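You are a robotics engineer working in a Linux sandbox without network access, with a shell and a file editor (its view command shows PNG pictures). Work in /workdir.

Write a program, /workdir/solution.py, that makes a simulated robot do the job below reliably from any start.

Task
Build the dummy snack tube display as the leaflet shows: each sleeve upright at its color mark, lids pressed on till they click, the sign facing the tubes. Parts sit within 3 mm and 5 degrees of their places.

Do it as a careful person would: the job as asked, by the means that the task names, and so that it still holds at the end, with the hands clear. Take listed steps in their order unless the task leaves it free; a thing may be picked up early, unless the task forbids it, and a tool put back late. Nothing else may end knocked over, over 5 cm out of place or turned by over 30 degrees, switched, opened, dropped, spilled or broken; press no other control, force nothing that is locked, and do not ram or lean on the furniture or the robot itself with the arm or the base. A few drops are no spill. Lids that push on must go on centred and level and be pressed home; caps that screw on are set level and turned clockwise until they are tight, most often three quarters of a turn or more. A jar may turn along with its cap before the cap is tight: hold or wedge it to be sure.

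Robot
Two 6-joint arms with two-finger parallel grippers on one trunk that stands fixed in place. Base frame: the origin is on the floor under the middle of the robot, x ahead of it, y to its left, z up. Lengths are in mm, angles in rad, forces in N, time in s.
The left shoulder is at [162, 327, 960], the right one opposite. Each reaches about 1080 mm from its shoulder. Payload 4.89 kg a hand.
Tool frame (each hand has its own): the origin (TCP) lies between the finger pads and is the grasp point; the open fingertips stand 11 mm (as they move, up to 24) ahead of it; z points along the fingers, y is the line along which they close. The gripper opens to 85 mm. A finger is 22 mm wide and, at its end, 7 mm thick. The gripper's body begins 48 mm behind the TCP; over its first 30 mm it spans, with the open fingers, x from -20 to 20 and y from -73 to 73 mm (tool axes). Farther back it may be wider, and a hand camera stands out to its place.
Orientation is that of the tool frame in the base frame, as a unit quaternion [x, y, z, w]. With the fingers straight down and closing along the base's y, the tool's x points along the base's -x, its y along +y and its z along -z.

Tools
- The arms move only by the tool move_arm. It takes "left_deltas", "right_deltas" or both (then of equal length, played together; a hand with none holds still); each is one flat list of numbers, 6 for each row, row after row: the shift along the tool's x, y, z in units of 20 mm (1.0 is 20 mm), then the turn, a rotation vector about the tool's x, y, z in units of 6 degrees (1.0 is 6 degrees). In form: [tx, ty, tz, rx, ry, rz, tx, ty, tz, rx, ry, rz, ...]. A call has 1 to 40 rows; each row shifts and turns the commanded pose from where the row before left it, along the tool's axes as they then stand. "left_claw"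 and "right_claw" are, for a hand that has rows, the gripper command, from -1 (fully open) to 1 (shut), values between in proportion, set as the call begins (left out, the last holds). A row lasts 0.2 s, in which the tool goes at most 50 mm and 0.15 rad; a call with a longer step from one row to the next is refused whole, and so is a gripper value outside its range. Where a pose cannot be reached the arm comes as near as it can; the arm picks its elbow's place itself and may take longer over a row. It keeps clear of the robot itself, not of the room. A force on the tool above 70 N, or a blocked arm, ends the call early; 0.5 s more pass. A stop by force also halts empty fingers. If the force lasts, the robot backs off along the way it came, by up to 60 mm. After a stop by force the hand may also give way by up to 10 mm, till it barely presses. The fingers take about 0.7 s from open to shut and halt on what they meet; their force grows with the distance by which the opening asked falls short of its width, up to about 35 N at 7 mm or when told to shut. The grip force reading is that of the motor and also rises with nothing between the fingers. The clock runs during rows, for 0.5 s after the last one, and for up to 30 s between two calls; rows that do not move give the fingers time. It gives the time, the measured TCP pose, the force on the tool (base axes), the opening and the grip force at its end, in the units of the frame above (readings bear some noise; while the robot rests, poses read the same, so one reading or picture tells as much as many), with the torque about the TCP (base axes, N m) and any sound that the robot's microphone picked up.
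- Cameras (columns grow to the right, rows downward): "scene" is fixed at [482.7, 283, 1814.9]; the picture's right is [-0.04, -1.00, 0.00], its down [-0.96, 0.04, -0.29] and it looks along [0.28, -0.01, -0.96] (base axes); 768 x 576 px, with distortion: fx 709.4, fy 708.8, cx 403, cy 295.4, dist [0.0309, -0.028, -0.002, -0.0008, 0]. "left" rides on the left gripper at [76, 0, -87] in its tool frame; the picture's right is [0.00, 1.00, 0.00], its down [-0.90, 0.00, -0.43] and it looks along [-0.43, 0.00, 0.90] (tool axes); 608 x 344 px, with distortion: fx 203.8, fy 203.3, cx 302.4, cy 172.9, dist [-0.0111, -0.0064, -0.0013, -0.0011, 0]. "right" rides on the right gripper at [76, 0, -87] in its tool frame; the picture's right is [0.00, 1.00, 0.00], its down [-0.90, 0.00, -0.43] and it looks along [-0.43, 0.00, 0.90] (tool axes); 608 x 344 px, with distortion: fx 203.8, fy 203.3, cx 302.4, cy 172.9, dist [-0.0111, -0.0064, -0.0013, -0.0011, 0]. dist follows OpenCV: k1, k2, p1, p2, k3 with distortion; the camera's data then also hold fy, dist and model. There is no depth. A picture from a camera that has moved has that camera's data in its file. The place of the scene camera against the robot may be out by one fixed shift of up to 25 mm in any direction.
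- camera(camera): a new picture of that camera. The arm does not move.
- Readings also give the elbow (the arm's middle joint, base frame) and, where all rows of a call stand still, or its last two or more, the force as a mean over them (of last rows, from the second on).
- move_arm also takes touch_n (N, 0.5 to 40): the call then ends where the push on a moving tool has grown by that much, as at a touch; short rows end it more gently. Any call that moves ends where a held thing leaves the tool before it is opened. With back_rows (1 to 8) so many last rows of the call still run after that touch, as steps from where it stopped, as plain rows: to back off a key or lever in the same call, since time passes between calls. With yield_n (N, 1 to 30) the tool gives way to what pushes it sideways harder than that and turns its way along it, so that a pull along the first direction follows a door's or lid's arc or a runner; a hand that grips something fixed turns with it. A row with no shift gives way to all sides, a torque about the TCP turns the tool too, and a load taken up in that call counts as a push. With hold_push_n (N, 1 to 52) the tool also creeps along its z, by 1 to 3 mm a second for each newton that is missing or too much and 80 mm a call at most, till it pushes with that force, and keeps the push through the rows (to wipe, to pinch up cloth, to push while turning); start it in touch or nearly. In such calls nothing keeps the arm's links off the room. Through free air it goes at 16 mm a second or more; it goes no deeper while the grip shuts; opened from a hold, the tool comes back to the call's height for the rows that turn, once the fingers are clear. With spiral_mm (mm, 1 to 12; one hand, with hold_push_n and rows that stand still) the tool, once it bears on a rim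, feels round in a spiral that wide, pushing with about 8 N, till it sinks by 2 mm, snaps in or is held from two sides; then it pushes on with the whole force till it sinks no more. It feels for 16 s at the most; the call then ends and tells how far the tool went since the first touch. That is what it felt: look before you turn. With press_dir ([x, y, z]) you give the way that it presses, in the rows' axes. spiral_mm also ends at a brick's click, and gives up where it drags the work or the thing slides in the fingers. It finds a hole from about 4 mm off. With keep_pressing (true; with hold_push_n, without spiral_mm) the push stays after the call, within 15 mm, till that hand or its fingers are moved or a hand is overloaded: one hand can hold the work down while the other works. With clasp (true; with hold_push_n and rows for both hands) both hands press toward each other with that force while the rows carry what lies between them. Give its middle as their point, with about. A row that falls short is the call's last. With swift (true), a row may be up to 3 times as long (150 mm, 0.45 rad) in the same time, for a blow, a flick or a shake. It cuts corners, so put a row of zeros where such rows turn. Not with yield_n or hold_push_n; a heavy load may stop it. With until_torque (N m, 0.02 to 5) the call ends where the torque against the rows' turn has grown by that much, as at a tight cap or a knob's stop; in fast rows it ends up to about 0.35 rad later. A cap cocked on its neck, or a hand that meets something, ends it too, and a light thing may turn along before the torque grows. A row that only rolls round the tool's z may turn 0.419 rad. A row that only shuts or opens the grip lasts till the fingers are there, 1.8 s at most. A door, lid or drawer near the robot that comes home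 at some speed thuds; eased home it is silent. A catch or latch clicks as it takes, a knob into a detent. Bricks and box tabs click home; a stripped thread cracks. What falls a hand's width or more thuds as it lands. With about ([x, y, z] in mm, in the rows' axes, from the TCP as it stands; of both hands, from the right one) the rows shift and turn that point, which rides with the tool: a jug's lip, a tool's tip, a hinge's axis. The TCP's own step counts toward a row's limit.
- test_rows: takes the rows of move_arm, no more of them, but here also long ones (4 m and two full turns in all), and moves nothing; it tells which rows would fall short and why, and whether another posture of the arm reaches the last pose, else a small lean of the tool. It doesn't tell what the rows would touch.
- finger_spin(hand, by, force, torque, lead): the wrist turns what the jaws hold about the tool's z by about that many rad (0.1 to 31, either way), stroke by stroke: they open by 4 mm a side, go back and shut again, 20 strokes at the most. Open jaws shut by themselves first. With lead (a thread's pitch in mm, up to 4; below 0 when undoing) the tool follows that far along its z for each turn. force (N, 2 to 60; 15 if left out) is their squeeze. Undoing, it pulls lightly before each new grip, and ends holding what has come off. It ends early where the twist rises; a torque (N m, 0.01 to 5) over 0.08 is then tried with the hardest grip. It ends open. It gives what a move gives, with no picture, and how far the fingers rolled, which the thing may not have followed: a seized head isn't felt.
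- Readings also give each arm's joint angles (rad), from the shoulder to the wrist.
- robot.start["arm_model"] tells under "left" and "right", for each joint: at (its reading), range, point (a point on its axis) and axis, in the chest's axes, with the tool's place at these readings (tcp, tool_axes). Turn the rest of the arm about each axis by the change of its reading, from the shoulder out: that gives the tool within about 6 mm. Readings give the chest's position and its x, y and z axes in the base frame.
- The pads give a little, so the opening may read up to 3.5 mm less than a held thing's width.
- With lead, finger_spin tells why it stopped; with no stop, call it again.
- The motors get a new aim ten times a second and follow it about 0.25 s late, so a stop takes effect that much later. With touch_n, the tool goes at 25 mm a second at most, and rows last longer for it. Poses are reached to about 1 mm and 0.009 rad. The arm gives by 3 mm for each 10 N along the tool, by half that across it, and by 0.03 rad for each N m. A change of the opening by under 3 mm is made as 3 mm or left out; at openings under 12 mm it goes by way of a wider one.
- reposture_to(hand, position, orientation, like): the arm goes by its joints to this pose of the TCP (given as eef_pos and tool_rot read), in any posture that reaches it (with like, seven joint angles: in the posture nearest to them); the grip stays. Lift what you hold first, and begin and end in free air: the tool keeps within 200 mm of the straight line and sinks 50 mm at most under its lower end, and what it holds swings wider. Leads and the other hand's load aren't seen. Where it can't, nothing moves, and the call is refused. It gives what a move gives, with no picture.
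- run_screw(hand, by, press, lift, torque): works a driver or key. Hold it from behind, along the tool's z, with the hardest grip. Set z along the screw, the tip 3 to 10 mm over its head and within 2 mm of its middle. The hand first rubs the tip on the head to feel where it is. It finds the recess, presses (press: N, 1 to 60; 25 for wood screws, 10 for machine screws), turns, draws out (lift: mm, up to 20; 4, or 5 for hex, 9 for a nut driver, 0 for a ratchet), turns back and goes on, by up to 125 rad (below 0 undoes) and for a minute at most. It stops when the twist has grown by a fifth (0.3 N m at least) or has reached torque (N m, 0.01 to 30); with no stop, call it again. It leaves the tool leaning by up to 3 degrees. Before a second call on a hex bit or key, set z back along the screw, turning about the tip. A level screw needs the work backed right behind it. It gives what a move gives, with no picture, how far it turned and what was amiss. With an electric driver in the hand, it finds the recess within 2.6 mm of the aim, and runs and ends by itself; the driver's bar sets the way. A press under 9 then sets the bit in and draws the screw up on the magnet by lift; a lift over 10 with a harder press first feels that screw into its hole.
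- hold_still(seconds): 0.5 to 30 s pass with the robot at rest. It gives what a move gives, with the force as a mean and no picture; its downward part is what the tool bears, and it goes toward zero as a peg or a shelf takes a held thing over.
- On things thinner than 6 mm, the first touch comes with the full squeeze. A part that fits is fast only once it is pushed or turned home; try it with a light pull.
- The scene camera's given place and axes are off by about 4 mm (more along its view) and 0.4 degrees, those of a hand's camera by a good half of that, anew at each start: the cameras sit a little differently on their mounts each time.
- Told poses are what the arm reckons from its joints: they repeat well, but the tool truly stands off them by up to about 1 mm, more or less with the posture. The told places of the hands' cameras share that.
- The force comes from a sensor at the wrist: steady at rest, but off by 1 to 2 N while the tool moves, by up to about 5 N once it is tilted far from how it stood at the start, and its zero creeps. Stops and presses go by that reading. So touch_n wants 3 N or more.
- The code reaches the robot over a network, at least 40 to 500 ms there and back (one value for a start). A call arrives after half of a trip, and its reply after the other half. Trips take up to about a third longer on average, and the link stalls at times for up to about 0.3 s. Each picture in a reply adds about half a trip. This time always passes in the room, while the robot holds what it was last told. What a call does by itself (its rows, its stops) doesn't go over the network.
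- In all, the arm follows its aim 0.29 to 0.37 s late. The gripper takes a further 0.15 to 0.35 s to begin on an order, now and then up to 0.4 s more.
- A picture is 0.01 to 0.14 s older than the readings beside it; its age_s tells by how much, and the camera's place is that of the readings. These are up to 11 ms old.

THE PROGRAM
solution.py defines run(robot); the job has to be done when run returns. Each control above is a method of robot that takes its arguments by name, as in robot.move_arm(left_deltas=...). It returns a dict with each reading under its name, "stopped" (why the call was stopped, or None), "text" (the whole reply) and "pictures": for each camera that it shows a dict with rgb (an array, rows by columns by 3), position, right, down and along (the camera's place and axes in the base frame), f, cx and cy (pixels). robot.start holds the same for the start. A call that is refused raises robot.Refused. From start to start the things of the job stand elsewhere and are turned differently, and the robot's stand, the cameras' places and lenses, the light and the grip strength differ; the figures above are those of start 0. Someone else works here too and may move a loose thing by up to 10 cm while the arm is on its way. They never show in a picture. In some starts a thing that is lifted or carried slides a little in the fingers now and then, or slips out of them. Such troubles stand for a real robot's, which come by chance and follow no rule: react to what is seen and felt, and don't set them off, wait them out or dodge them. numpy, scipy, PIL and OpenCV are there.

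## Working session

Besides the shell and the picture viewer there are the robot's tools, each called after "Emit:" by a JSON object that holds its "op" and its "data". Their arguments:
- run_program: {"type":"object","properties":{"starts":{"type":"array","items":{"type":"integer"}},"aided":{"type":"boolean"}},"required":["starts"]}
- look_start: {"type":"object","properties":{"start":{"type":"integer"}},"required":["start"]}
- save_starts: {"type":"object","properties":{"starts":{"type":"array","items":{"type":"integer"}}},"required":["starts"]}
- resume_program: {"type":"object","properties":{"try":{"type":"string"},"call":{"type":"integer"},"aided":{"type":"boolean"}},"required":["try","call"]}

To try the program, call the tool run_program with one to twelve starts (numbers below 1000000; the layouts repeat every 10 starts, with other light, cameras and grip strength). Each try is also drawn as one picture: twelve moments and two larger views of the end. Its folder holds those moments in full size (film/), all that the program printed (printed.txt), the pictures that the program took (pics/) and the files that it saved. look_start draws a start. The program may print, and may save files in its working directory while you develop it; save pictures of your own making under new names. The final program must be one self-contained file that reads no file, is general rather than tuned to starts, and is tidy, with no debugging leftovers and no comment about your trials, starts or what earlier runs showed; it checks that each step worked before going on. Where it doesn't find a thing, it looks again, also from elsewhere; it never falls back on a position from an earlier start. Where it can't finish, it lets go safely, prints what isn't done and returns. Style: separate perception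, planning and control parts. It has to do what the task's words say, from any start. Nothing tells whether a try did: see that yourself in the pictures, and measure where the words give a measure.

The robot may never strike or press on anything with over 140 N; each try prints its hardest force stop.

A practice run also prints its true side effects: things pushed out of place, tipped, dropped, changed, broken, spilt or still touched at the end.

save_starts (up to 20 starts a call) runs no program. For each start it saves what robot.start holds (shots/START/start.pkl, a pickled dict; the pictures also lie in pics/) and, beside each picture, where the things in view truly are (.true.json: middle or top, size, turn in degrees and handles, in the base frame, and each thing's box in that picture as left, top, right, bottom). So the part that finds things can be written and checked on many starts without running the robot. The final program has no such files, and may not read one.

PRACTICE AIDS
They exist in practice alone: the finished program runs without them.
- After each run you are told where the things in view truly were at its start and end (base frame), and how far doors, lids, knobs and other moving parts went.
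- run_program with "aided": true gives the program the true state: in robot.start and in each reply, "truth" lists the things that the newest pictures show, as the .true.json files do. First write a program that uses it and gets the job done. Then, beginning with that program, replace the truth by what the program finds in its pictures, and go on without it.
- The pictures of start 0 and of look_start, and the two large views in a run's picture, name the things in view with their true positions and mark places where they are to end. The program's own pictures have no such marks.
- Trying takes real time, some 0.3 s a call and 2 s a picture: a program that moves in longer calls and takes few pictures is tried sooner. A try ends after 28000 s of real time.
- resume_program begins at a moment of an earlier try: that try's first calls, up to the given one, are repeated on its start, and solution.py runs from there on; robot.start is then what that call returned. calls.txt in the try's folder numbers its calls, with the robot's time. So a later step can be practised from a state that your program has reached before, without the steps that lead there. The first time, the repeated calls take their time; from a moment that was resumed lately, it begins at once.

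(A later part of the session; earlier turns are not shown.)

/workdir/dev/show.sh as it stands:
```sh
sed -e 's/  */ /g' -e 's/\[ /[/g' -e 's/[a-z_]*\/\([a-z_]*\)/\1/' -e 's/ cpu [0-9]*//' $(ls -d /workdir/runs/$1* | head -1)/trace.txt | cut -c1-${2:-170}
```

```bash
cd /workdir/dev; sh show.sh 039 | grep -v '^ [.#]' | uniq | grep -v -e measure_stand -e "measure_held True same" | uniq | cut -c1-130 | head -90
```

```text
--- step 0 call 177: setting a core upright
== left core [751.3 488.3 781.1] lean [30. 0.] to [683.3 492.5 824.3] [26.6 0. ] cost 9
 TILTED wooden core [801. 510. 764.] 90
!! setting a core upright: the core is not where it was
--- step 1 call 179: getting clear
--- step 2 call 179: examining a core
 TILTED wooden core [801. 510. 764.] 90
 locate True n3 core [749.9 492.2 781.1] tilt 0 err[-0.1 -0.8 0.1] tilt 0 (9s)
--- step 3 call 185: setting a core upright
== left core [749.9 492.2 781.1] lean [34.7 0. ] to [683.3 492.5 824.3] [36.6 0. ] cost 10
 TILTED wooden core [801. 510. 764.] 90
 measure core [750.2 492.5 781.1] True e0.7 err[0.2 -0.5 0.1] tilt 0
 TILTED wooden core [801. 510. 764.] 90
 measure core [750.3 492.3 781.1] True e0.7 err[0.3 0.3 -0.9] tilt 0
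 TILTED wooden core [801. 510. 764.] 90
--- step 4 call 197: examining a core
 TILTED wooden core [801. 510. 764.] 90
 locate True n3 core [683.4 491.9 781.1] tilt 0 err[-0.6 -0.1 0.1] tilt 0 (9s)
--- step 5 call 203: setting a core upright
== left core [799.7 507.7 763.8] lean [-99.4 -32. ] to [803.3 490.1 821.3] [25.5 58. ] cost 82
 TILTED wooden core [801. 510. 764.] 90
 measure core [799.9 508.5 763.8] True e0.5 err[-1.1 -1.5 -0.2] tilt 90
 TILTED wooden core [800. 510. 764.] 90
 measure core [799.6 509. 763.8] True e0.5 err[-0.4 -1. -0.2] tilt 90
 TILTED wooden core [810. 493. 790.] 176
 measure_held True SLID [-1.7 0.1 1.3] 0.0 err[0.4 0.5 2.2] tilt 176
--- step 6 call 215: examining a core
 TILTED wooden core [811. 493. 781.] 180
 locate True n3 core [810.2 492.8 781.1] tilt 180 err[-0.8 -0.2 0.1] tilt 180 (8s)
--- step 7 call 221: setting a core upright
== left core [810.2 492.8 781.1] lean [46.2 58. ] to [711.5 399.8 780.3] [14.6 -32. ] cost 78
 TILTED wooden core [811. 493. 781.] 180
 measure core [810.2 492.8 781.1] True e1.0 err[-0.8 -0.2 0.1] tilt 180
 TILTED wooden core [811. 493. 782.] 180
 measure core [810.3 492.7 781.1] True e1.0 err[-0.7 -0.3 -0.9] tilt 180
 TILTED wooden core [684. 392. 775.] 90
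--- step 8 call 233: examining a core
 TILTED wooden core [684. 393. 764.] 90
 locate True n3 core [684.6 392.4 763.8] tilt 90 err[0.6 -0.6 -0.2] tilt 90 (8s)
--- step 9 call 239: setting a core upright
== left core [684.6 392.4 763.8] lean [14.4 -32. ] to [677.7 392.7 821.3] [-2.5 58. ] cost 79
 TILTED wooden core [684. 393. 764.] 90
 measure core [685.5 392.7 763.8] True e0.5 err[1.5 -0.3 -0.2] tilt 90
 TILTED wooden core [684. 393. 764.] 90
 measure core [685.4 392.7 763.8] True e0.5 err[1.4 -0.3 -0.2] tilt 90
 TILTED wooden core [684. 392. 791.] 179
 measure_held True SLID [-2.5 0.1 1.4] 0.0 err[1. 0.2 3.1] tilt 179
--- step 10 call 251: examining a core
 TILTED wooden core [684. 392. 781.] 180
 locate True n3 core [684. 392. 781.1] tilt 180 err[0. -0. 0.1] tilt 180 (8s)
--- step 11 call 257: setting a core upright
== left core [684. 392. 781.1] lean [-125.4 -58. ] to [808.9 478.4 780.3] [151.3 32. ] cost 81
 TILTED wooden core [684. 392. 781.] 180
 measure core [683.8 392.2 781.1] True e0.4 err[-0.2 0.2 0.1] tilt 180
 TILTED wooden core [684. 392. 781.] 180
 measure core [683.8 392.2 781.1] True e0.4 err[-0.2 0.2 0.1] tilt 180
 TILTED wooden core [784. 492. 776.] 90
--- step 12 call 270: examining a core
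 TILTED wooden core [785. 492. 764.] 90
 locate True n3 core [786.1 491.1 763.8] tilt 90 err[1.1 -0.9 -0.2] tilt 90 (6s)
--- step 13 call 276: setting a core upright
== left core [786.1 491.1 763.8] lean [150.8 25. ] to [785.8 487.1 820.6] [-64.3 -65. ] cost 135
 TILTED wooden core [785. 492. 764.] 90
 measure core [786.1 491.1 763.8] True e1.0 err[1.1 -0.9 -0.2] tilt 90
 TILTED wooden core [785. 492. 764.] 90
 measure core [786.2 491.4 763.8] True e1.0 err[1.2 -0.6 -0.2] tilt 90
 TILTED wooden core [784. 493. 789.] 180
--- step 14 call 289: examining a core
 TILTED wooden core [784. 493. 781.] 180
 locate True n3 core [783.4 493.6 781.1] tilt 0 err[-0.6 0.6 0.1] tilt 180 (8s)
--- step 15 call 295: adding a core
== left core [783.4 493.6 781.1] lean [-64.4 0. ] to [791.9 379.3 871.6] [-70. 0.] cost 6
 TILTED wooden core [784. 493. 781.] 180
 measure core [783.9 491.7 781.1] None e0.8 err[-0.1 -1.3 0.1] tilt 180
 TILTED wooden core [784. 493. 782.] 180
 measure core [784.2 491.8 781.1] None e0.8 err[0.2 -1.2 -0.9] tilt 180
 TILTED wooden core [791. 380. 839.] 180
 measure_held True SLID [0.5 -0.3 -1.9] 0.1 err[0.4 -0.6 1.9] tilt 180
 TILTED wooden core [792. 381. 830.] 180
 TILTED wooden core [792. 380. 831.] 180
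 TILTED wooden core [792. 380. 830.] 180
 TILTED wooden core [793. 380. 831.] 180
 TILTED wooden core [793. 381. 830.] 180
 TILTED wooden core [793. 381. 831.] 180
 TILTED wooden core [791. 383. 830.] 180
 TILTED wooden core [791. 381. 831.] 180
 TILTED wooden core [790. 380. 830.] 180
 TILTED wooden core [791. 380. 831.] 180
 TILTED wooden core [791. 380. 830.] 180
 TILTED wooden core [791. 380. 831.] 180
```

```bash
cd /workdir; wc -l dev/*.py; cat dev/p0_head.py
```

```text
   125 dev/dbg.py
    59 dev/e1.py
   154 dev/e2.py
   168 dev/e3.py
    79 dev/lib.py
    41 dev/lib0.py
    16 dev/logs.py
    28 dev/m1.py
    30 dev/mk_held.py
    15 dev/mk_locs.py
    16 dev/mont.py
   253 dev/p0_head.py
   484 dev/p1_see.py
   494 dev/p1_world.py
   698 dev/p2_plan.py
   160 dev/p3_ctl.py
   597 dev/p4_job.py
     5 dev/resume.py
     4 dev/sub.py
    14 dev/t2.py
    15 dev/t3.py
    17 dev/t_cal.py
     6 dev/t_cal2.py
    13 dev/t_case.py
    38 dev/t_dims.py
    61 dev/t_fall.py
    23 dev/t_find.py
    10 dev/t_grip.py
    27 dev/t_hand.py
    29 dev/t_held.py
    24 dev/t_kin.py
    13 dev/t_loc.py
    28 dev/t_locs.py
    32 dev/t_pdims.py
    34 dev/t_plan.py
     5 dev/t_srv.py
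    29 dev/x_dent.py
    20 dev/x_fault.py
    37 dev/x_sign.py
  3901 total
"""Builds the snack tube display: weights, cores, sleeves, lids, then the sign.

The file has five parts: the model of the things, perception, planning, control and the job.
Lengths are in mm, angles in rad, forces in N, places in the robot's base frame.
"""
import collections
import itertools
import math
from dataclasses import dataclass, field, replace
from functools import cached_property, partial

import cv2
import numpy as np
from scipy.sparse.csgraph import dijkstra
from scipy.spatial.distance import cdist
from scipy.spatial.transform import Rotation

# ======================================================================================
# The things
# ======================================================================================

UP = np.array([0.0, 0.0, 1.0])
NOMINAL_TABLE_Z = 740.0
COLORS = ("green", "pink", "blue")

# The stand's x runs along it and its y from the marks to the slot. The sign is printed on its -y face.
BOXES = {"stand": (270.0, 120.0, 23.0), "sign": (200.0, 3.0, 180.0), "rest": (120.0, 56.0, 21.0),
         "leaflet": (420.0, 4.0, 297.0)}
STAND_HALF, STAND_HEIGHT = (135.0, 60.0), 23.0
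POCKET_X, POCKET_Y, POCKET_DEPTH = (-87.0, 0.0, 87.0), -14.0, 5.0
MARK_HALF, MARK_Y = (26.0, 6.5), -53.5
SLOT_HALF, SLOT_Y, SLOT_DEPTH = (101.0, 1.9), 46.05, 17.0
SIGN_HALF, SIGN_HEIGHT, SIGN_STRIPE = 100.0, 180.0, 6.0
REST_HALF, REST_HEIGHT, REST_FLOOR = (60.0, 28.0), 21.0, 5.0
LEAFLET_LEAN = math.radians(30)

DISC_HEIGHT, KNOB_RADIUS, KNOB_TOP_RADIUS = 9.5, 11.0, 9.4
CORE_TOP_RADIUS, CORE_TAPER, CORE_BORE = 21.8, 2.5, 11.5
SLEEVE_BORE, SLEEVE_BAND = 24.3, 6.5


@dataclass(frozen=True)
class Shape:
    """A round part: its size, where and how hard it is gripped, and how it joins the display."""
    radius: float
    height: float
    grip_width: float
    tip_height: float       # of the fingertips over the part's foot
    squeeze: float          # how far the opening asked falls short of the width
    seat: float             # of its foot over the pocket's floor, once it is home
    entry: float            # the same, where it first meets what it goes on


SHAPES = {
    "weight": Shape(27.0, 29.0, 22.0, 12.0, 22.0, 0.0, POCKET_DEPTH),
    "core": Shape(24.0, 82.5, 48.0, 52.0, 20.0, DISC_HEIGHT, 29.0),
    "sleeve": Shape(27.0, 86.0, 54.0, 56.0, 4.0, DISC_HEIGHT, DISC_HEIGHT + 82.5),
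    "lid": Shape(29.35, 14.5, 59.0, 2.0, 7.0, DISC_HEIGHT + 74.0, DISC_HEIGHT + 86.0),
}
DISC = Shape(27.0, DISC_HEIGHT, 54.0, -3.0, 20.0, 0.0, 0.0)      # by which an overturned weight is gripped
FALLEN_TILTS = {"weight": (2.27, np.pi), "core": (np.pi / 2,), "sleeve": (np.pi / 2,), "lid": ()}


def wrap(angle):
    return (angle + np.pi) % (2 * np.pi) - np.pi


def unit(v):
    return v / np.maximum(np.linalg.norm(v, axis=-1, keepdims=True), 1e-9)


def heading(angle):
    return np.array([math.cos(angle), math.sin(angle), 0.0])


def turn_z(angle):
    c, s = math.cos(angle), math.sin(angle)
    return np.array([[c, -s, 0.0], [s, c, 0.0], [0.0, 0.0, 1.0]])


def turn(vector):
    return Rotation.from_rotvec(vector).as_matrix()


@dataclass(frozen=True, eq=False)
class Frame:
    """A place and its axes (the columns of R)."""
    p: np.ndarray
    R: np.ndarray = field(default_factory=lambda: np.eye(3))

    def __matmul__(self, other):
        axes = self.R @ other.R     # squared up, as rounding errors would grow from fit to fit
        return Frame(self.p + self.R @ other.p, 1.5 * axes - 0.5 * axes @ axes.T @ axes)

    def inverse(self):
        return Frame(-self.R.T @ self.p, self.R.T)

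    def to_world(self, points):
        return np.asarray(points, float) @ self.R.T + self.p

    def to_local(self, points):
        return (np.asarray(points, float) - self.p) @ self.R

    def shifted(self, by):
        return Frame(self.p + by, self.R)

    def turned(self, vector, about):
        """Turned by a rotation vector in the base's axes about a point."""
        spin = turn(vector)
        return Frame(about + spin @ (self.p - about), spin @ self.R)

    def carry(self, balls):
        """Balls (x, y, z, radius) given in this frame, in the base's."""
        return np.c_[self.to_world(balls[:, :3]), balls[:, 3]]

    @property
    def yaw(self):
        return math.atan2(self.R[1, 0], self.R[0, 0])

    @property
    def tilt(self):
        return math.acos(np.clip(self.R[2, 2], -1, 1))


ORIGIN = Frame(np.zeros(3))


def angle_between(a, b):
    return Rotation.from_matrix(a.R.T @ b.R).magnitude()


def standing(x, y, z, yaw=0.0):
    return Frame(np.array([x, y, z], float), turn_z(yaw))


def upside_down(height):
    """The frame of a thing of this height, turned over in its place, in its own."""
    return Frame(height * UP, np.diag([1.0, -1.0, -1.0]))


def axes_along(directions):
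    """Axes with these z and a level x."""
    z = unit(directions)
    x = unit(np.cross(z, UP) + [1e-7, 0, 0])
    return np.stack([x, np.cross(z, x), z], -1)


def grid(*axes):
    return np.stack(np.meshgrid(*axes, indexing="ij"), -1).reshape(-1, len(axes)).astype(float)


HAND_CAMERA = Frame(np.array([75.7, 0.0, -87.0]), turn([0, -0.4453, 0]) @ turn_z(np.pi / 2))    # in the tool frame


def fingertip_reach(opening):
    """How far the fingertips stand ahead of the TCP; they swing on a parallel linkage."""
    return math.sqrt(57.5 ** 2 - (opening / 2 - 5.7) ** 2) - 33.0


def hand_balls(opening):
    """The hand as balls (x, y, z, radius) in the tool frame."""
    half, tip = opening / 2, fingertip_reach(opening)
    balls = []
    for side in (-1, 1):
        for x in (-7.0, 0.0, 7.0):
            balls += [(x, side * (half + 3.7), tip - back, 4.0) for back in (4, 11, 18, 26)]
        balls += [(x, side * (half + 7.5), tip - 16, 4.5) for x in (-6.0, 6.0)]
        for x in (-6.0, 6.0):
            balls += [(x, side * (half + 8), tip - 27, 7.5), (x, side * (half + 10), tip - 40, 9.5),
                      (x, side * (half + 22), tip - 51, 9.5)]
        for share in (0.3, 0.65, 1.0):
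            z = (tip - 51) * (1 - share) - 84 * share
            balls += [(x, side * ((half + 22) * (1 - share) + 52 * share), z, 12.0) for x in (-8.0, 8.0)]
        balls += [(x, side * (half + 7), tip - 45, 7.5) for x in (-12.0, 12.0)]
        balls += [(x, side * (half / 2 + 10), (tip - 105) / 2, 9.0) for x in (-11.0, 11.0)]
        balls += [(x, side * 10, -62.0, 13.0) for x in (-8.0, 8.0)] + [(0.0, side * 22, -82.0, 22.0)]
    balls += [(0.0, 0.0, -105.0, 41.0), (0.0, 0.0, -140.0, 46.0)]
    balls += [(82.0, 0.0, -97.0, 22.0), (55.0, 0.0, -112.0, 12.0)]
    balls += [(-48.0, y, z, 22.0) for y in (-15.0, 15.0) for z in (-112.0, -132.0)]
    return np.array(balls)


@dataclass(eq=False)
class Thing:
    """Something on the table. Its frame's origin is the middle of its foot."""
    kind: str
    frame: Frame
    error: float = 30.0     # how well its place is known
    sure: bool = True       # false while it may have been moved or have fallen
    votes: np.ndarray = field(default_factory=lambda: np.zeros(len(COLORS)))

    @property
    def color(self):
        """A sleeve's colour, once enough of its side has been seen."""
        return COLORS[self.votes.argmax()] if self.votes.max() > 5 + 0.7 * self.votes.sum() else None

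    @property
    def upright(self):
        return self.frame.tilt < 0.1

    @property
    def half(self):
        """Half of its size along its own axes."""
        if self.kind in SHAPES:
            shape = SHAPES[self.kind]
            return np.array([shape.radius, shape.radius, shape.height / 2])
        return np.array(BOXES[self.kind]) / 2

    @property
    def centre(self):
        return self.frame.to_world(self.half[2] * UP)

    def surface(self):
        """Points that span its hull."""
        if self.kind in SHAPES:
            angles = np.arange(20) * np.pi / 10
            ring = np.stack([np.cos(angles), np.sin(angles), 0 * angles], 1)
            levels = [(self.half[0], 0.0), (self.half[0], 2 * self.half[2])]
            if self.kind == "weight":
                levels[1:] = [(self.half[0], DISC_HEIGHT), (KNOB_RADIUS, 2 * self.half[2])]
            return self.frame.to_world(np.vstack([radius * ring + z * UP for radius, z in levels]))
        shares = np.linspace(-1, 1, 7)
        return self.frame.to_world(grid(shares, (-1, 1), shares + 1) * self.half)

    def distance(self, points):
        """How far points lie outside of it."""
        local = self.frame.to_local(points)
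        if self.kind not in SHAPES:
            gaps = [np.abs(local - self.half[2] * UP) - self.half]
        else:
            across, pieces = np.hypot(local[..., 0], local[..., 1]), [(self.half[0], self.half[2])]
            if self.kind == "weight":
                pieces = [(self.half[0], DISC_HEIGHT / 2), (KNOB_RADIUS, self.half[2])]
            gaps = [np.stack([across - radius, np.abs(local[..., 2] - half) - half], -1) for radius, half in pieces]
        return np.minimum.reduce([np.linalg.norm(np.maximum(gap, 0), axis=-1) + np.minimum(gap.max(-1), 0)
                                  for gap in gaps])


def resting(kind, place, yaw=0.0, tilt=0.0):
    """The frame of a thing that rests with its middle over a place, its top tilted toward its +y."""
    thing = Thing(kind, Frame(np.zeros(3), turn_z(yaw) @ turn([-tilt, 0, 0])))
    return thing.frame.shifted(place - np.r_[thing.centre[:2], thing.surface()[:, 2].min()])


def leaning(kind, stand):
    """The frames in which a round part may rest on the table and lean on one of the stand's sides."""
    wall = grid([0], np.arange(-70, 70), np.linspace(0, STAND_HEIGHT, 12))
    for tilt in np.radians(np.arange(-165, 166, 10)):
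        part = Thing(kind, resting(kind, np.zeros(3), 0.0, tilt))
        touch = wall[part.distance(wall) < 0.5, 1].min()
        for quarter, (along, across) in enumerate([STAND_HALF, STAND_HALF[::-1]] * 2):
            side = stand.frame @ standing(0, 0, 0, quarter * np.pi / 2)
            yield from (side @ part.frame.shifted((x, across - touch, 0)) for x in np.arange(-along, along + 1, 5))
```

```bash
cd /workdir; cat dev/p1_world.py
```

```text
def small_motion(values):
    return Frame(np.array(values[:3], float), turn(values[3:6]))


def refit(sightings, frame, pivot, spread, reaches=(4.0, 2.5, 1.5, 1.5)):
    """Fits a thing's frame to its edges. Returns the frame and the fit.

    The spread tells how far it may shift along and turn about the pivot's axes, and the glow.
    """
    free = np.flatnonzero(spread)

    def placed(values):
        full = np.zeros(7)
        full[free] = values
        return pivot @ small_motion(full) @ pivot.inverse() @ frame, full[6]

    def model(values):
        moved, glow = placed(values)
        return [(sighting.view.frame.inverse() @ moved, glow) for sighting in sightings]

    fit = adjust(sightings, model, np.array(spread, float)[free], reaches)
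    return placed(fit.values)[0], fit


def rate(view, kind, frame, depth):
    """How well a thing with this frame suits the picture, and the share of its outline that is in sight."""
    edges, share = edge_scores(view, kind, frame.p[None], frame.R, depth)
    return edges[0] * math.sqrt(color_scores(view, kind, frame.p[None], frame.R, depth, glare=True)[0]), share[0]


def facing_pixels(view, frame, points, normals, depth, least_cosine=0.08):
    """The pixels of those of a thing's points that are in sight and face the camera."""
    local = view.frame.to_local(frame.to_world(points))
    facing = (unit(frame.to_local(view.frame.p) - points) * normals).sum(-1) > least_cosine
    return view.lens(local[view.unhidden(local, depth) & facing])


def color_counts(view, frame, points, normals, depth):
    """How many of those show each of the sleeves' colours."""
    pixels = facing_pixels(view, frame, points, normals, depth)
    return np.array([view.at(view.colors[name], pixels).sum() for name in COLORS], float)


def side_colors(view, sleeve, depth, heights=(20, 35, 50, 65, 75)):
    normals = np.array([heading(angle) for angle in np.arange(36) * np.pi / 18 for _ in heights])
    points = SHAPES["sleeve"].radius * normals + np.outer(np.tile(heights, 36), UP)
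    return color_counts(view, sleeve.frame, points, normals, depth)


def band_evidence(view, sleeve, depth):
    """How many more points show the sleeve's colour at its top than at its foot, where the silver band is."""
    top = SHAPES["sleeve"].height
    return side_colors(view, sleeve, depth, (top - 2.5, top - 4)).max() - side_colors(view, sleeve, depth, (2.5, 4)).max()


FOUND = 0.6         # the least score of a thing that is found anew
FAINT = 0.35        # the same, where nothing better is found
STILL_THERE = 0.42  # the least score of a thing that is seen where it is expected
PART_HEIGHT = 86.0  # no part stands taller on the table


class World:
    """What is known of the table, kept up to date from the pictures."""

    def __init__(self):
        self.table_z = NOMINAL_TABLE_Z
        self.cameras = {"scene": Calibration(30.0), "left": Calibration(2.5), "right": Calibration(2.5)}
        self.stand = self.leaflet = self.rest = self.sign = None
        self.stand_home = None          # the stand's frame as measured from many sides
        self.marks = None               # the colour at each pocket
        self.loose = []                 # the parts that are not yet in the display
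        self.stacks = ([], [], [])      # the parts at each pocket, from the bottom up
        self.held = self.holder = self.grip = None      # a thing, the hand's name, its frame in the tool's
        self.last_seen = None           # the place of the thing that was last missed
        self.fell_from = 0.0            # the height of its top over the table
        self.ruled_out = []             # (kind, place) of what looked like a part and was none
        self.trodden = []               # places on which things have stood: the table spans them

    def things(self, without=()):
        every = [self.stand, self.leaflet, self.rest, self.sign, *self.loose, *itertools.chain(*self.stacks)]
        return [thing for thing in every if thing and thing is not self.held and thing not in without]

    def lacking(self, kind):
        """How many parts of a kind are unaccounted for."""
        return 3 - sum(thing.kind == kind for thing in itertools.chain(self.loose, *self.stacks))

    def is_complete(self):
        return self.stand and self.sign and not any(self.lacking(kind) for kind in SHAPES)

    def headroom(self):
        """The height over the table below which there may be something that is not where it is thought to be."""
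        if not (self.sign and self.sign.sure):
            return SIGN_HEIGHT + 40
        if self.marks is None or self.is_complete() and all(part.sure for part in self.loose):
            return PART_HEIGHT + 18
        return max(PART_HEIGHT + STAND_HEIGHT, self.fell_from) + 15

    def open_pockets(self, kind):
        """Those at which a part of this kind comes next."""
        return [index for index, stack in enumerate(self.stacks) if len(stack) == list(SHAPES).index(kind)]

    def pocket(self, index):
        """The middle of a pocket's floor."""
        return self.stand.frame.to_world([POCKET_X[index], POCKET_Y, STAND_HEIGHT - POCKET_DEPTH])

    def seat(self, index, kind):
        """Where the foot of the next part at a pocket belongs: centred on the part that is there."""
        stack = self.stacks[index]
        middle = stack[-1].frame.p if stack else self.pocket(index)
        return np.r_[middle[:2], self.pocket(index)[2] + SHAPES[kind].seat]

    def slot(self):
        """The frame of the sign once it is home."""
        return self.stand.frame @ Frame(np.array([0.0, SLOT_Y, STAND_HEIGHT - SLOT_DEPTH]))

    def ground(self, step, near=None, within=750.0):
        """A grid of points on the table's plane, or on the stand where that is."""
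        if self.stand is None:
            return grid(np.arange(350, 1200, step), np.arange(-1150, 1150, step), [self.table_z])
        offsets = grid(*[np.arange(-within, within, step)] * 2, [0])
        return self.ground_under((self.stand.frame.p if near is None else near)
                                 + offsets[np.linalg.norm(offsets, axis=1) < within])

    def ground_under(self, points, inset=0.0):
        """The points of the table, or of the stand's top, under these."""
        below = points * [1, 1, 0] + self.table_z * UP
        return below + np.multiply.outer(self.stand.distance(below + STAND_HEIGHT / 2 * UP) < -inset, STAND_HEIGHT * UP)

    def stands_free(self, part):
        """Whether a part stands upright on the table."""
        return part.frame.tilt < 0.01 and abs(part.frame.p[2] - self.table_z) < 1.5

    def move_stand(self, frame):
        """The parts in the display go along."""
        change = frame @ self.stand.frame.inverse()
        for thing in [self.stand, *itertools.chain(*self.stacks)]:
            thing.frame = change @ thing.frame

    def take_up(self, thing, holder, grip):
        self.held, self.holder, self.grip = thing, holder, grip

    def let_go(self):
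        """Takes note that the held thing is out of the fingers, and returns it."""
        thing = self.held
        self.held = self.holder = self.grip = None
        return thing

    def doubt(self, thing):
        """Takes note that a thing may have been moved, or have fallen from where it was."""
        thing.sure, self.last_seen = False, thing.centre
        self.fell_from = thing.surface()[:, 2].max() - self.table_z

    def stack(self, part, index):
        part.sure = True
        self.loose.remove(part)
        self.stacks[index].append(part)

    def unstack(self, index):
        self.loose.append(self.stacks[index].pop())
        self.doubt(self.loose[-1])

    # ---- finding what is not known

    def survey(self, view, least=FOUND):
        """Looks for all that is unaccounted for."""
        if self.stand is None:
            self.stand = self._find_one(view, "stand", self.ground(8.0))
            if self.stand is None:
                return
        if self.leaflet is None:
            self.leaflet = self._find_one(view, "leaflet", self.ground(12.0, within=600.0), LEAFLET_LEAN)
        if self.rest is None and self.sign is None:
            ground = self.ground(7.0)
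            self.rest = self._find_one(view, "rest", ground[ground[:, 2] < self.table_z + 1], least=0.55)
            self.sign = self.rest and Thing("sign", self.rest.frame.shifted(REST_FLOOR * UP), self.rest.error)
        self._find_parts(view, least)

    def _find_one(self, view, kind, ground, tilt=0.0, least=0.65):
        found = find(view, kind, ground, view.depth_of(self.things()), tilt, 3)
        return Thing(kind, found[0][1], view.error(found[0][1].p)) if found and found[0][0] > least else None

    def _find_parts(self, view, least):
        """Once the work has begun, parts may have fallen over, and what is found wants a closer look.

        A poorer likeness will do near the place where a thing was missed.
        """
        begun, depth, ground = self.marks is not None, view.depth_of(self.things()), self.ground(4.0)
        ground = ground[view.error(ground) < view.calibration.slack + 4.5]
        found = [(score + 0.2 * (self.last_seen is not None and math.dist(frame.p[:2], self.last_seen[:2]) < 200),
                  Thing(kind, frame, view.error(frame.p) + 1, not begun))
                 for kind in SHAPES if self.lacking(kind) for tilt in (0.0,) + begun * FALLEN_TILTS[kind]
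                 for score, frame in find(view, kind, ground, depth, tilt, self.lacking(kind) + 4)]
        for score, part in sorted(found, key=lambda pair: -pair[0]):
            crowded = any(thing.distance(part.centre) < 6 for thing in self.things())
            ruled_out = any(kind == part.kind and np.linalg.norm(place - part.centre) < 40 for kind, place in self.ruled_out)
            if score < least or not self.lacking(part.kind) or crowded or ruled_out:
                continue
            self.measure(view, part)
            if not begun:
                self.trodden.append(part.frame.p)
            elif part.color and part.color in [thing.color for thing in self.things()]:
                continue
            self.loose.append(part)

    def locate(self, part, views):
        """Finds how a doubted part lies, near where it was. If it is not there, it is unaccounted for."""
        kind, shape = part.kind, SHAPES[part.kind]
        stacked = [other for other in itertools.chain(*self.stacks) if other.kind != kind]
        depths = [view.depth_of(self.things([part, *stacked])) for view in views]
        tries = []
        for rough in self._rough_frames(part, views, depths):
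            for frame in (rough, rough @ upside_down(shape.height))[:1 + (shape.height > 40)]:
                guess = Thing(kind, frame, 1.0)
                guess.frame = refit([Sighting(view, kind, depth) for view, depth in zip(views, depths)], frame,
                                    Frame(guess.centre, frame.R), [3, 3, 3, 0.1, 0.1, 0, 0.3], (3.0, 2.0, 1.5, 1.5))[0]
                tries.append((self._credit(guess, views, depths), guess))
        score, guess = max(tries, key=lambda pair: pair[0])
        if score < STILL_THERE:
            self.loose.remove(part)
            self.ruled_out.append((kind, part.centre))
            return False
        part.error, part.sure, part.votes = 1.0, True, guess.votes
        self.ruled_out.clear()
        for index in self.open_pockets(kind):
            if self.is_seated(guess, index):
                part.frame = Frame(np.r_[guess.frame.p[:2], self.seat(index, kind)[2]])
                self.stack(part, index)
                return True
        part.frame = self._settled(guess, views, depths)
        return True

    def is_seated(self, part, index):
        """Whether a part is home at a pocket. A weight on the pocket's rim is only a little higher, at one side."""
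        off = part.frame.p - self.seat(index, part.kind)
        highest = off[2] + SHAPES[part.kind].radius * math.sin(part.frame.tilt)
        return (part.upright and np.linalg.norm(off) < 3.5 and (part.kind != "weight" or highest < 2.6)
                and (part.kind != "sleeve" or part.color == self.marks[index]))

    def _rough_frames(self, part, views, depths):
        """Frames that suit the views: bred from ways to rest, to be seated or to lean, and from any pose at all."""
        kind, ground = part.kind, self.ground(4.0, part.centre, 135.0)
        groups = [[frame for view, depth in zip(views, depths) for _, frame in find(view, kind, ground, depth, tilt, 2)]
                  for tilt in (0.0,) + FALLEN_TILTS[kind]]
        groups += [[Frame(self.seat(index, kind)) for index in self.open_pockets(kind)],
                   [frame for frame in leaning(kind, self.stand) if math.dist(frame.p[:2], part.centre[:2]) < 150]]
        for group in filter(None, groups):
            yield swarm(views, depths, kind, np.array([Thing(kind, frame).centre for frame in group]),
                        np.array([frame.R[:, 2] for frame in group]))
        random = np.random.default_rng(0)
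        centres = np.r_[part.centre[:2], self.table_z] + random.uniform((-90, -90, 8), (90, 90, 160), (30000, 3))
        yield swarm(views, depths, kind, centres, random.normal(size=centres.shape))

    def _credit(self, guess, views, depths):
        """How well a guess at a part suits the views; nothing if it can't be so.

        Glare may wash out an upright part in one of the views. Any other pose has to suit them all.
        """
        if guess.kind == "lid" and guess.frame.tilt > np.pi / 2:
            guess.frame = guess.frame @ upside_down(SHAPES["lid"].height)
        points = guess.surface()
        sunk = (np.maximum(self.ground_under(points, 4.0)[:, 2] - POCKET_DEPTH, self.table_z) - points[:, 2]).max()
        seated = any(self.is_seated(guess, index) for index in self.open_pockets(guess.kind))
        known = any(other.kind == guess.kind and other.sure and other.distance(guess.centre) < 3 for other in self.things())
        if known or not seated and sunk > (3.5 if guess.kind == "weight" else 5):
            return 0.0
        scores, shares = np.array(sorted(rate(view, guess.kind, guess.frame, depth) for view, depth in zip(views, depths))).T
        score = np.average(scores, weights=np.minimum(np.arange(len(scores)) + 0.5, 1))
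        if guess.frame.tilt > 0.2:
            score = (scores[shares > 0.6] + 0.15).min(initial=score)
        if guess.kind == "sleeve":
            guess.votes = sum(side_colors(view, guess, depth) for view, depth in zip(views, depths))
            band = sum(band_evidence(view, guess, depth) for view, depth in zip(views, depths))
            return score + 0.15 * math.tanh(band / 30) if guess.color else 0.0
        return score

    def _settled(self, part, views, depths):
        """A part's frame, set right on the ground if the views agree with that."""
        kind, frame = part.kind, Frame(part.frame.p, axes_along(part.frame.R[:, 2]))
        for tilt in (0.0, np.pi / 2, np.pi):
            rested = Thing(kind, resting(kind, self.ground_under(part.centre), frame.yaw, tilt))
            askew, gap = abs(frame.tilt - tilt), np.linalg.norm(rested.centre - part.centre)
            if askew < 0.15 and gap < 7:
                rested.frame = refit([Sighting(view, kind, depth) for view, depth in zip(views, depths)], rested.frame,
                                     Frame(rested.centre), [4, 4, 0, 0, 0, 0.1 * math.sin(tilt), 0.3])[0]
                poorer = self._credit(part, views, depths) - self._credit(rested, views, depths)
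                if poorer < 0.05 or askew < 0.07 and gap < 2.5:
                    return rested.frame
        return frame

    # ---- following what is known

    def measure(self, view, part, least_share=0.45):
        """Fits a resting part anew. Tells whether it is there, or None if too little of it is in sight."""
        depth, error = view.depth_of(self.things([part])), view.error(part.frame.p)
        if rate(view, part.kind, part.frame, depth)[1] < least_share:
            return None
        slack = 1.5 * max(min(part.error, 5.0), min(error, 5.0)) + 1
        pixels = slack * view.focal[0] / np.linalg.norm(part.centre - view.frame.p)
        frame, fit = refit([Sighting(view, part.kind, depth)], part.frame, Frame(part.centre),
                           [slack, slack, 0, 0, 0, 0 if part.upright else 0.1, 0.3], (np.clip(pixels, 3, 7), 2.5, 1.5, 1.5))
        score, share = rate(view, part.kind, frame, depth)
        if score < STILL_THERE and (fit.match < 0.55 or error > 1.5):
            return False if share > 0.75 and score < 0.25 and fit.match < 0.45 else None
        if error <= part.error + 0.3 or np.linalg.norm(frame.p - part.frame.p) > slack:
            part.frame, part.error = frame, error
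        if part.kind == "sleeve":
            part.votes = part.votes + side_colors(view, part, depth)
        return True

    def review(self, view):
        """Checks the loose parts that are well in sight, doubting those that are gone. Returns those seen."""
        seen = []
        for part in self.loose:
            near = part is not self.held and part.sure and view.error(part.frame.p) < view.calibration.slack + 4
            there = self.measure(view, part) if near else None
            if there:
                seen.append(part)
            elif there is False:
                self.doubt(part)
        return seen

    def measure_stand(self, view, also=()):
        """Fits the stand anew in a hand's view. Tells whether it is seen.

        Unless the picture clearly shows that it has moved, it is taken to be near its home.
        """
        depth, home = view.depth_of(self.things() + list(also)), self.stand_home
        if home:
            frame, fit = self._fit_stand(view, depth, home, [1.2, 1.2, 0.5, 0, 0, 0.005])
            moved = np.abs(Thing("stand", frame).surface() - Thing("stand", home).surface()).max()
            if fit.count > 25 and fit.match > (0.45 if moved < 2 else 0.7):
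                self.move_stand(frame)
                self.stand_home = frame if moved > 3 else home
            if fit.count <= 25 or fit.match > 0.45:
                return True
        places = grid(*[np.arange(-130, 131, 8.0)] * 2, [0]) + self.stand.frame.p
        roughs = [self.stand.frame] + [frame for _, frame in find(view, "stand", places, depth, 0.0, 2)]
        frame, fit = max((self._fit_stand(view, depth, rough, [3, 3, 1 if home else 4, 0, 0, 0.02]) for rough in roughs),
                         key=lambda pair: pair[1].match * (pair[1].count > 40))
        if fit.count <= 40 or fit.match < 0.7:
            return False
        self.move_stand(frame)
        self.stand_home = home and frame
        return True

    @staticmethod
    def _fit_stand(view, depth, rough, slack):
        return refit([Sighting(view, "stand", depth)], rough, rough, slack + [0.3], (6.0, 3.0, 2.0, 1.5, 1.5))

    def register(self, view, slack):
        """Corrects the place of a view's camera by the stand. Tells whether that is seen well enough."""
        rough, depth = view.frame, view.depth_of(self.things() + [self.held] * bool(self.held))
        fit = adjust([Sighting(view, "stand", depth)],
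                     lambda values: [((rough @ small_motion(values)).inverse() @ self.stand.frame, values[6])],
                     [slack] * 3 + [0.005] * 3 + [0.3], (4.0, 3.0, 2.0, 1.5))
        if fit.match > 0.45:
            view.frame = rough @ small_motion(fit.values)
        return fit.match > 0.45

    def calibrate_hand(self, name, views):
        """Fits the stand, the table's height and the true place of a hand's camera to several views."""
        stand = self.stand.frame
        sightings = [Sighting(view, "stand", view.depth_of(self.things())) for view in views]

        def placed(values):
            return Frame(stand.p + values[:3], turn_z(values[3]) @ stand.R)

        def model(values):
            frame, correction = placed(values), small_motion(values[4:10])
            return [((view.told @ correction @ small_motion(own)).inverse() @ frame, own[6])
                    for view, own in zip(views, values[10:].reshape(-1, 7))]

        each_view = [0.2, 0.2, 0.2, 0.0007, 0.0007, 0.0007, 0.4]
        fit = adjust(sightings, model, [6, 6, 6, 0.03, 3, 3, 3, 0.006, 0.006, 0.006] + each_view * len(views),
                     (9.0, 6.0, 3.0, 2.0, 1.5, 1.5))
        if fit.match < 0.87:
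            return False
        self.cameras[name] = Calibration(0.0, small_motion(fit.values[4:10]))
        self.move_stand(placed(fit.values))
        self.stand_home, self.table_z = self.stand.frame, self.stand.frame.p[2]
        for view in views:
            view.frame, view.calibration = view.told @ self.cameras[name].correction, self.cameras[name]
        return True

    def align_scene(self, view, stand_as_seen):
        """Corrects the scene camera, and all that it has found, by the stand's true place."""
        shift = self.stand.frame.p - stand_as_seen
        for thing in self.things([self.stand]):
            thing.frame, thing.error = thing.frame.shifted(shift), 4.0
        rough = view.frame = view.frame.shifted(shift)
        self.register(view, 15.0)
        self.cameras["scene"] = view.calibration = Calibration(2.0, view.told.inverse() @ view.frame)
        for thing, tilt in [(self.leaflet, LEAFLET_LEAN), (self.rest, 0.0)] + [(part, 0.0) for part in self.loose]:
            if thing:
                ray = rough.to_local(thing.centre) @ view.frame.R.T
                place = view.frame.p + ray * (thing.centre[2] - view.frame.p[2]) / ray[2]
                thing.frame = resting(thing.kind, np.r_[place[:2], self.table_z], thing.frame.yaw, tilt)
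        if self.rest:
            self.sign.frame = self.rest.frame.shifted(REST_FLOOR * UP)
        self.trodden = [thing.frame.p for thing in self.things()]

    def read_marks(self, views):
        counts = np.zeros((3, len(COLORS)))
        for view in views:
            depth = view.depth_of(self.things())
            for index, x in enumerate(POCKET_X):
                points = grid(x + np.linspace(-20, 20, 5), MARK_Y + np.array([-2, 2]), [STAND_HEIGHT])
                counts[index] += color_counts(view, self.stand.frame, points, UP, depth)
        order = max(itertools.permutations(range(3)), key=lambda order: counts[range(3), order].sum())
        if (counts[range(3), order] > 5).sum() >= 2:
            self.marks = [COLORS[index] for index in order]
        return self.marks

    def measure_held(self, view, tool):
        """Sees whether the held thing has slid or turned between the pads, and how. Tells whether it is seen.

        A slide is believed only if it suits the picture clearly better, a turn the more so, above all a lid's.
        """
        kind, before = self.held.kind, tool @ self.grip
        depth = view.depth_of(self.things() if kind == "sign" else [])
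        pads = tool @ Frame(np.array([0.0, 0.0, 8.0]))
        slack = np.array([2, 0.3, 2, 0.004, 0.025, 0] if kind in SHAPES else [3, 0.8, 3, 0.003, 0.025, 0.003])

        def fitted(frame, shares, doubt):
            sighting = Sighting(view, kind, depth, self.stand, aloft=True)
            frame, fit = refit([sighting], frame, pads, [*slack * shares, 0.3], (2.5, 2.0, 1.5, 1.5))
            return fit.match - doubt - (1.2 if kind == "lid" else 0.3) * angle_between(frame, before), fit.match, frame

        def slid(angle):
            tipped = before.turned(angle * tool.R[:, 1], pads.p)
            places = tipped.p + grid(np.arange(-15, 16, 1.5), [0], np.arange(-12, 25, 1.5)) @ tool.R.T
            return Frame(places[edge_scores(view, kind, places, tipped.R, depth, aloft=True)[0].argmax()], tipped.R)

        tries = [unmoved := fitted(before, [0.2, 1, 0.2, 1, 0.15, 1], 0.0)]
        if unmoved[1] < 0.8:
            tries += [fitted(frame, [1, 1, 1, 1, 0.1, 1], 0.05) for frame in (before, slid(0.0))]
            tries += [fitted(slid(angle), 1, 0.1) for angle in np.radians(np.arange(-33, 34, 3 if kind in SHAPES else 1.5))]
        _, match, frame = best = max(tries, key=lambda fit: fit[0])
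        if match > 0.28 and best is not unmoved:
            self.grip = tool.inverse() @ frame
        self.held.frame = tool @ self.grip
        return match > 0.28

    def measure_placed(self, view, part, index):
        """Fits a part that has just been let go at a pocket. Tells whether it is seen in its place.

        Glare may wash out most of a weight's edges against the white stand.
        """
        depth = view.depth_of([thing for thing in self.things([part])
                               if np.linalg.norm((thing.frame.p - part.frame.p)[:2]) > 20])
        slack, least = (0.4, 0.15) if part.kind == "weight" else (1.5, 0.3)
        frame, fit = refit([Sighting(view, part.kind, depth)], part.frame, Frame(part.centre),
                           [slack, slack, slack / 2, 0, 0, 0, 0.3], (3.5, 2.0, 1.5, 1.5))
        part.frame = frame
        return (min(edge_scores(view, part.kind, frame.p[None], frame.R, depth)[0][0], fit.match) > least
                and np.linalg.norm(frame.p - self.pocket(index) - SHAPES[part.kind].seat * UP) < 4.0)

    def measure_sign(self, views):
        """Fits the upright sign to some views, turning its frame round if it faces the other way."""
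        sign = self.sign
        depths = [view.depth_of(self.things([sign])) for view in views]
        points = grid(np.linspace(-85, 85, 8), [0], np.linspace(30, 170, 6))
        pinkness = 0.0
        for view, depth, side in [(*pair, side) for pair in zip(views, depths) for side in (-1, 1)]:
            pixels = facing_pixels(view, sign.frame, points, np.array([0, side, 0]), depth, 0.2)
            pinkness -= side * (view.at(view.colors["pink"], pixels).sum() - 0.25 * len(pixels))
        frame = sign.frame if pinkness >= 0 else sign.frame @ standing(0, 0, 0, np.pi)
        sightings = [Sighting(view, "sign", depth, self.stand) for view, depth in zip(views, depths)]
        slack = sign.error + 2
        reaches = (12.0, 8.0, 5.0, 3.0, 2.0, 1.5) if slack > 4 else (4.0, 2.5, 1.5)
        tries = [refit(sightings, frame.turned(lean * frame.R[:, 0], frame.p), frame,
                       [slack, slack, slack / 4, 0.04, slack / 400, slack / 150, 0], reaches)
                 for lean in (0.0, 0.018, -0.018, 0.036, -0.036, 0.054, -0.054)]
        frame, fit = max(tries, key=lambda pair: pair[1].match)
        if abs(pinkness) < 4 or fit.match < 0.35 or fit.count < 60:
            return False
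        sign.frame, sign.error, sign.sure = frame, 1.0, True
        return True

    def sign_is_gone(self, view):
        """Whether a view shows that the sign is no longer where it was measured."""
        sighting, frame = Sighting(view, "sign", view.depth_of(self.things([self.sign])), self.stand), self.sign.frame
        fit = refit([sighting], frame, frame, [1.5, 1.5, 0.5, 0.005, 0.002, 0.005, 0.3], (4.0, 2.0, 1.5))[1]
        return fit.count > 30 and fit.match < 0.5

    def sign_is_in_slot(self):
        ends = np.array([[-SIGN_HALF, 0, 0], [SIGN_HALF, 0, 0]])
        return (np.abs(self.slot().to_local(self.sign.frame.to_world(ends)) - ends) < (4.5, 5.0, 6.0)).all()

    def sign_lean(self):
        """How far the middle of the sign in its slot is off toward the stand's back."""
        return self.slot().to_local(self.sign.frame.to_world(SIGN_HEIGHT * UP))[1] / 2
```

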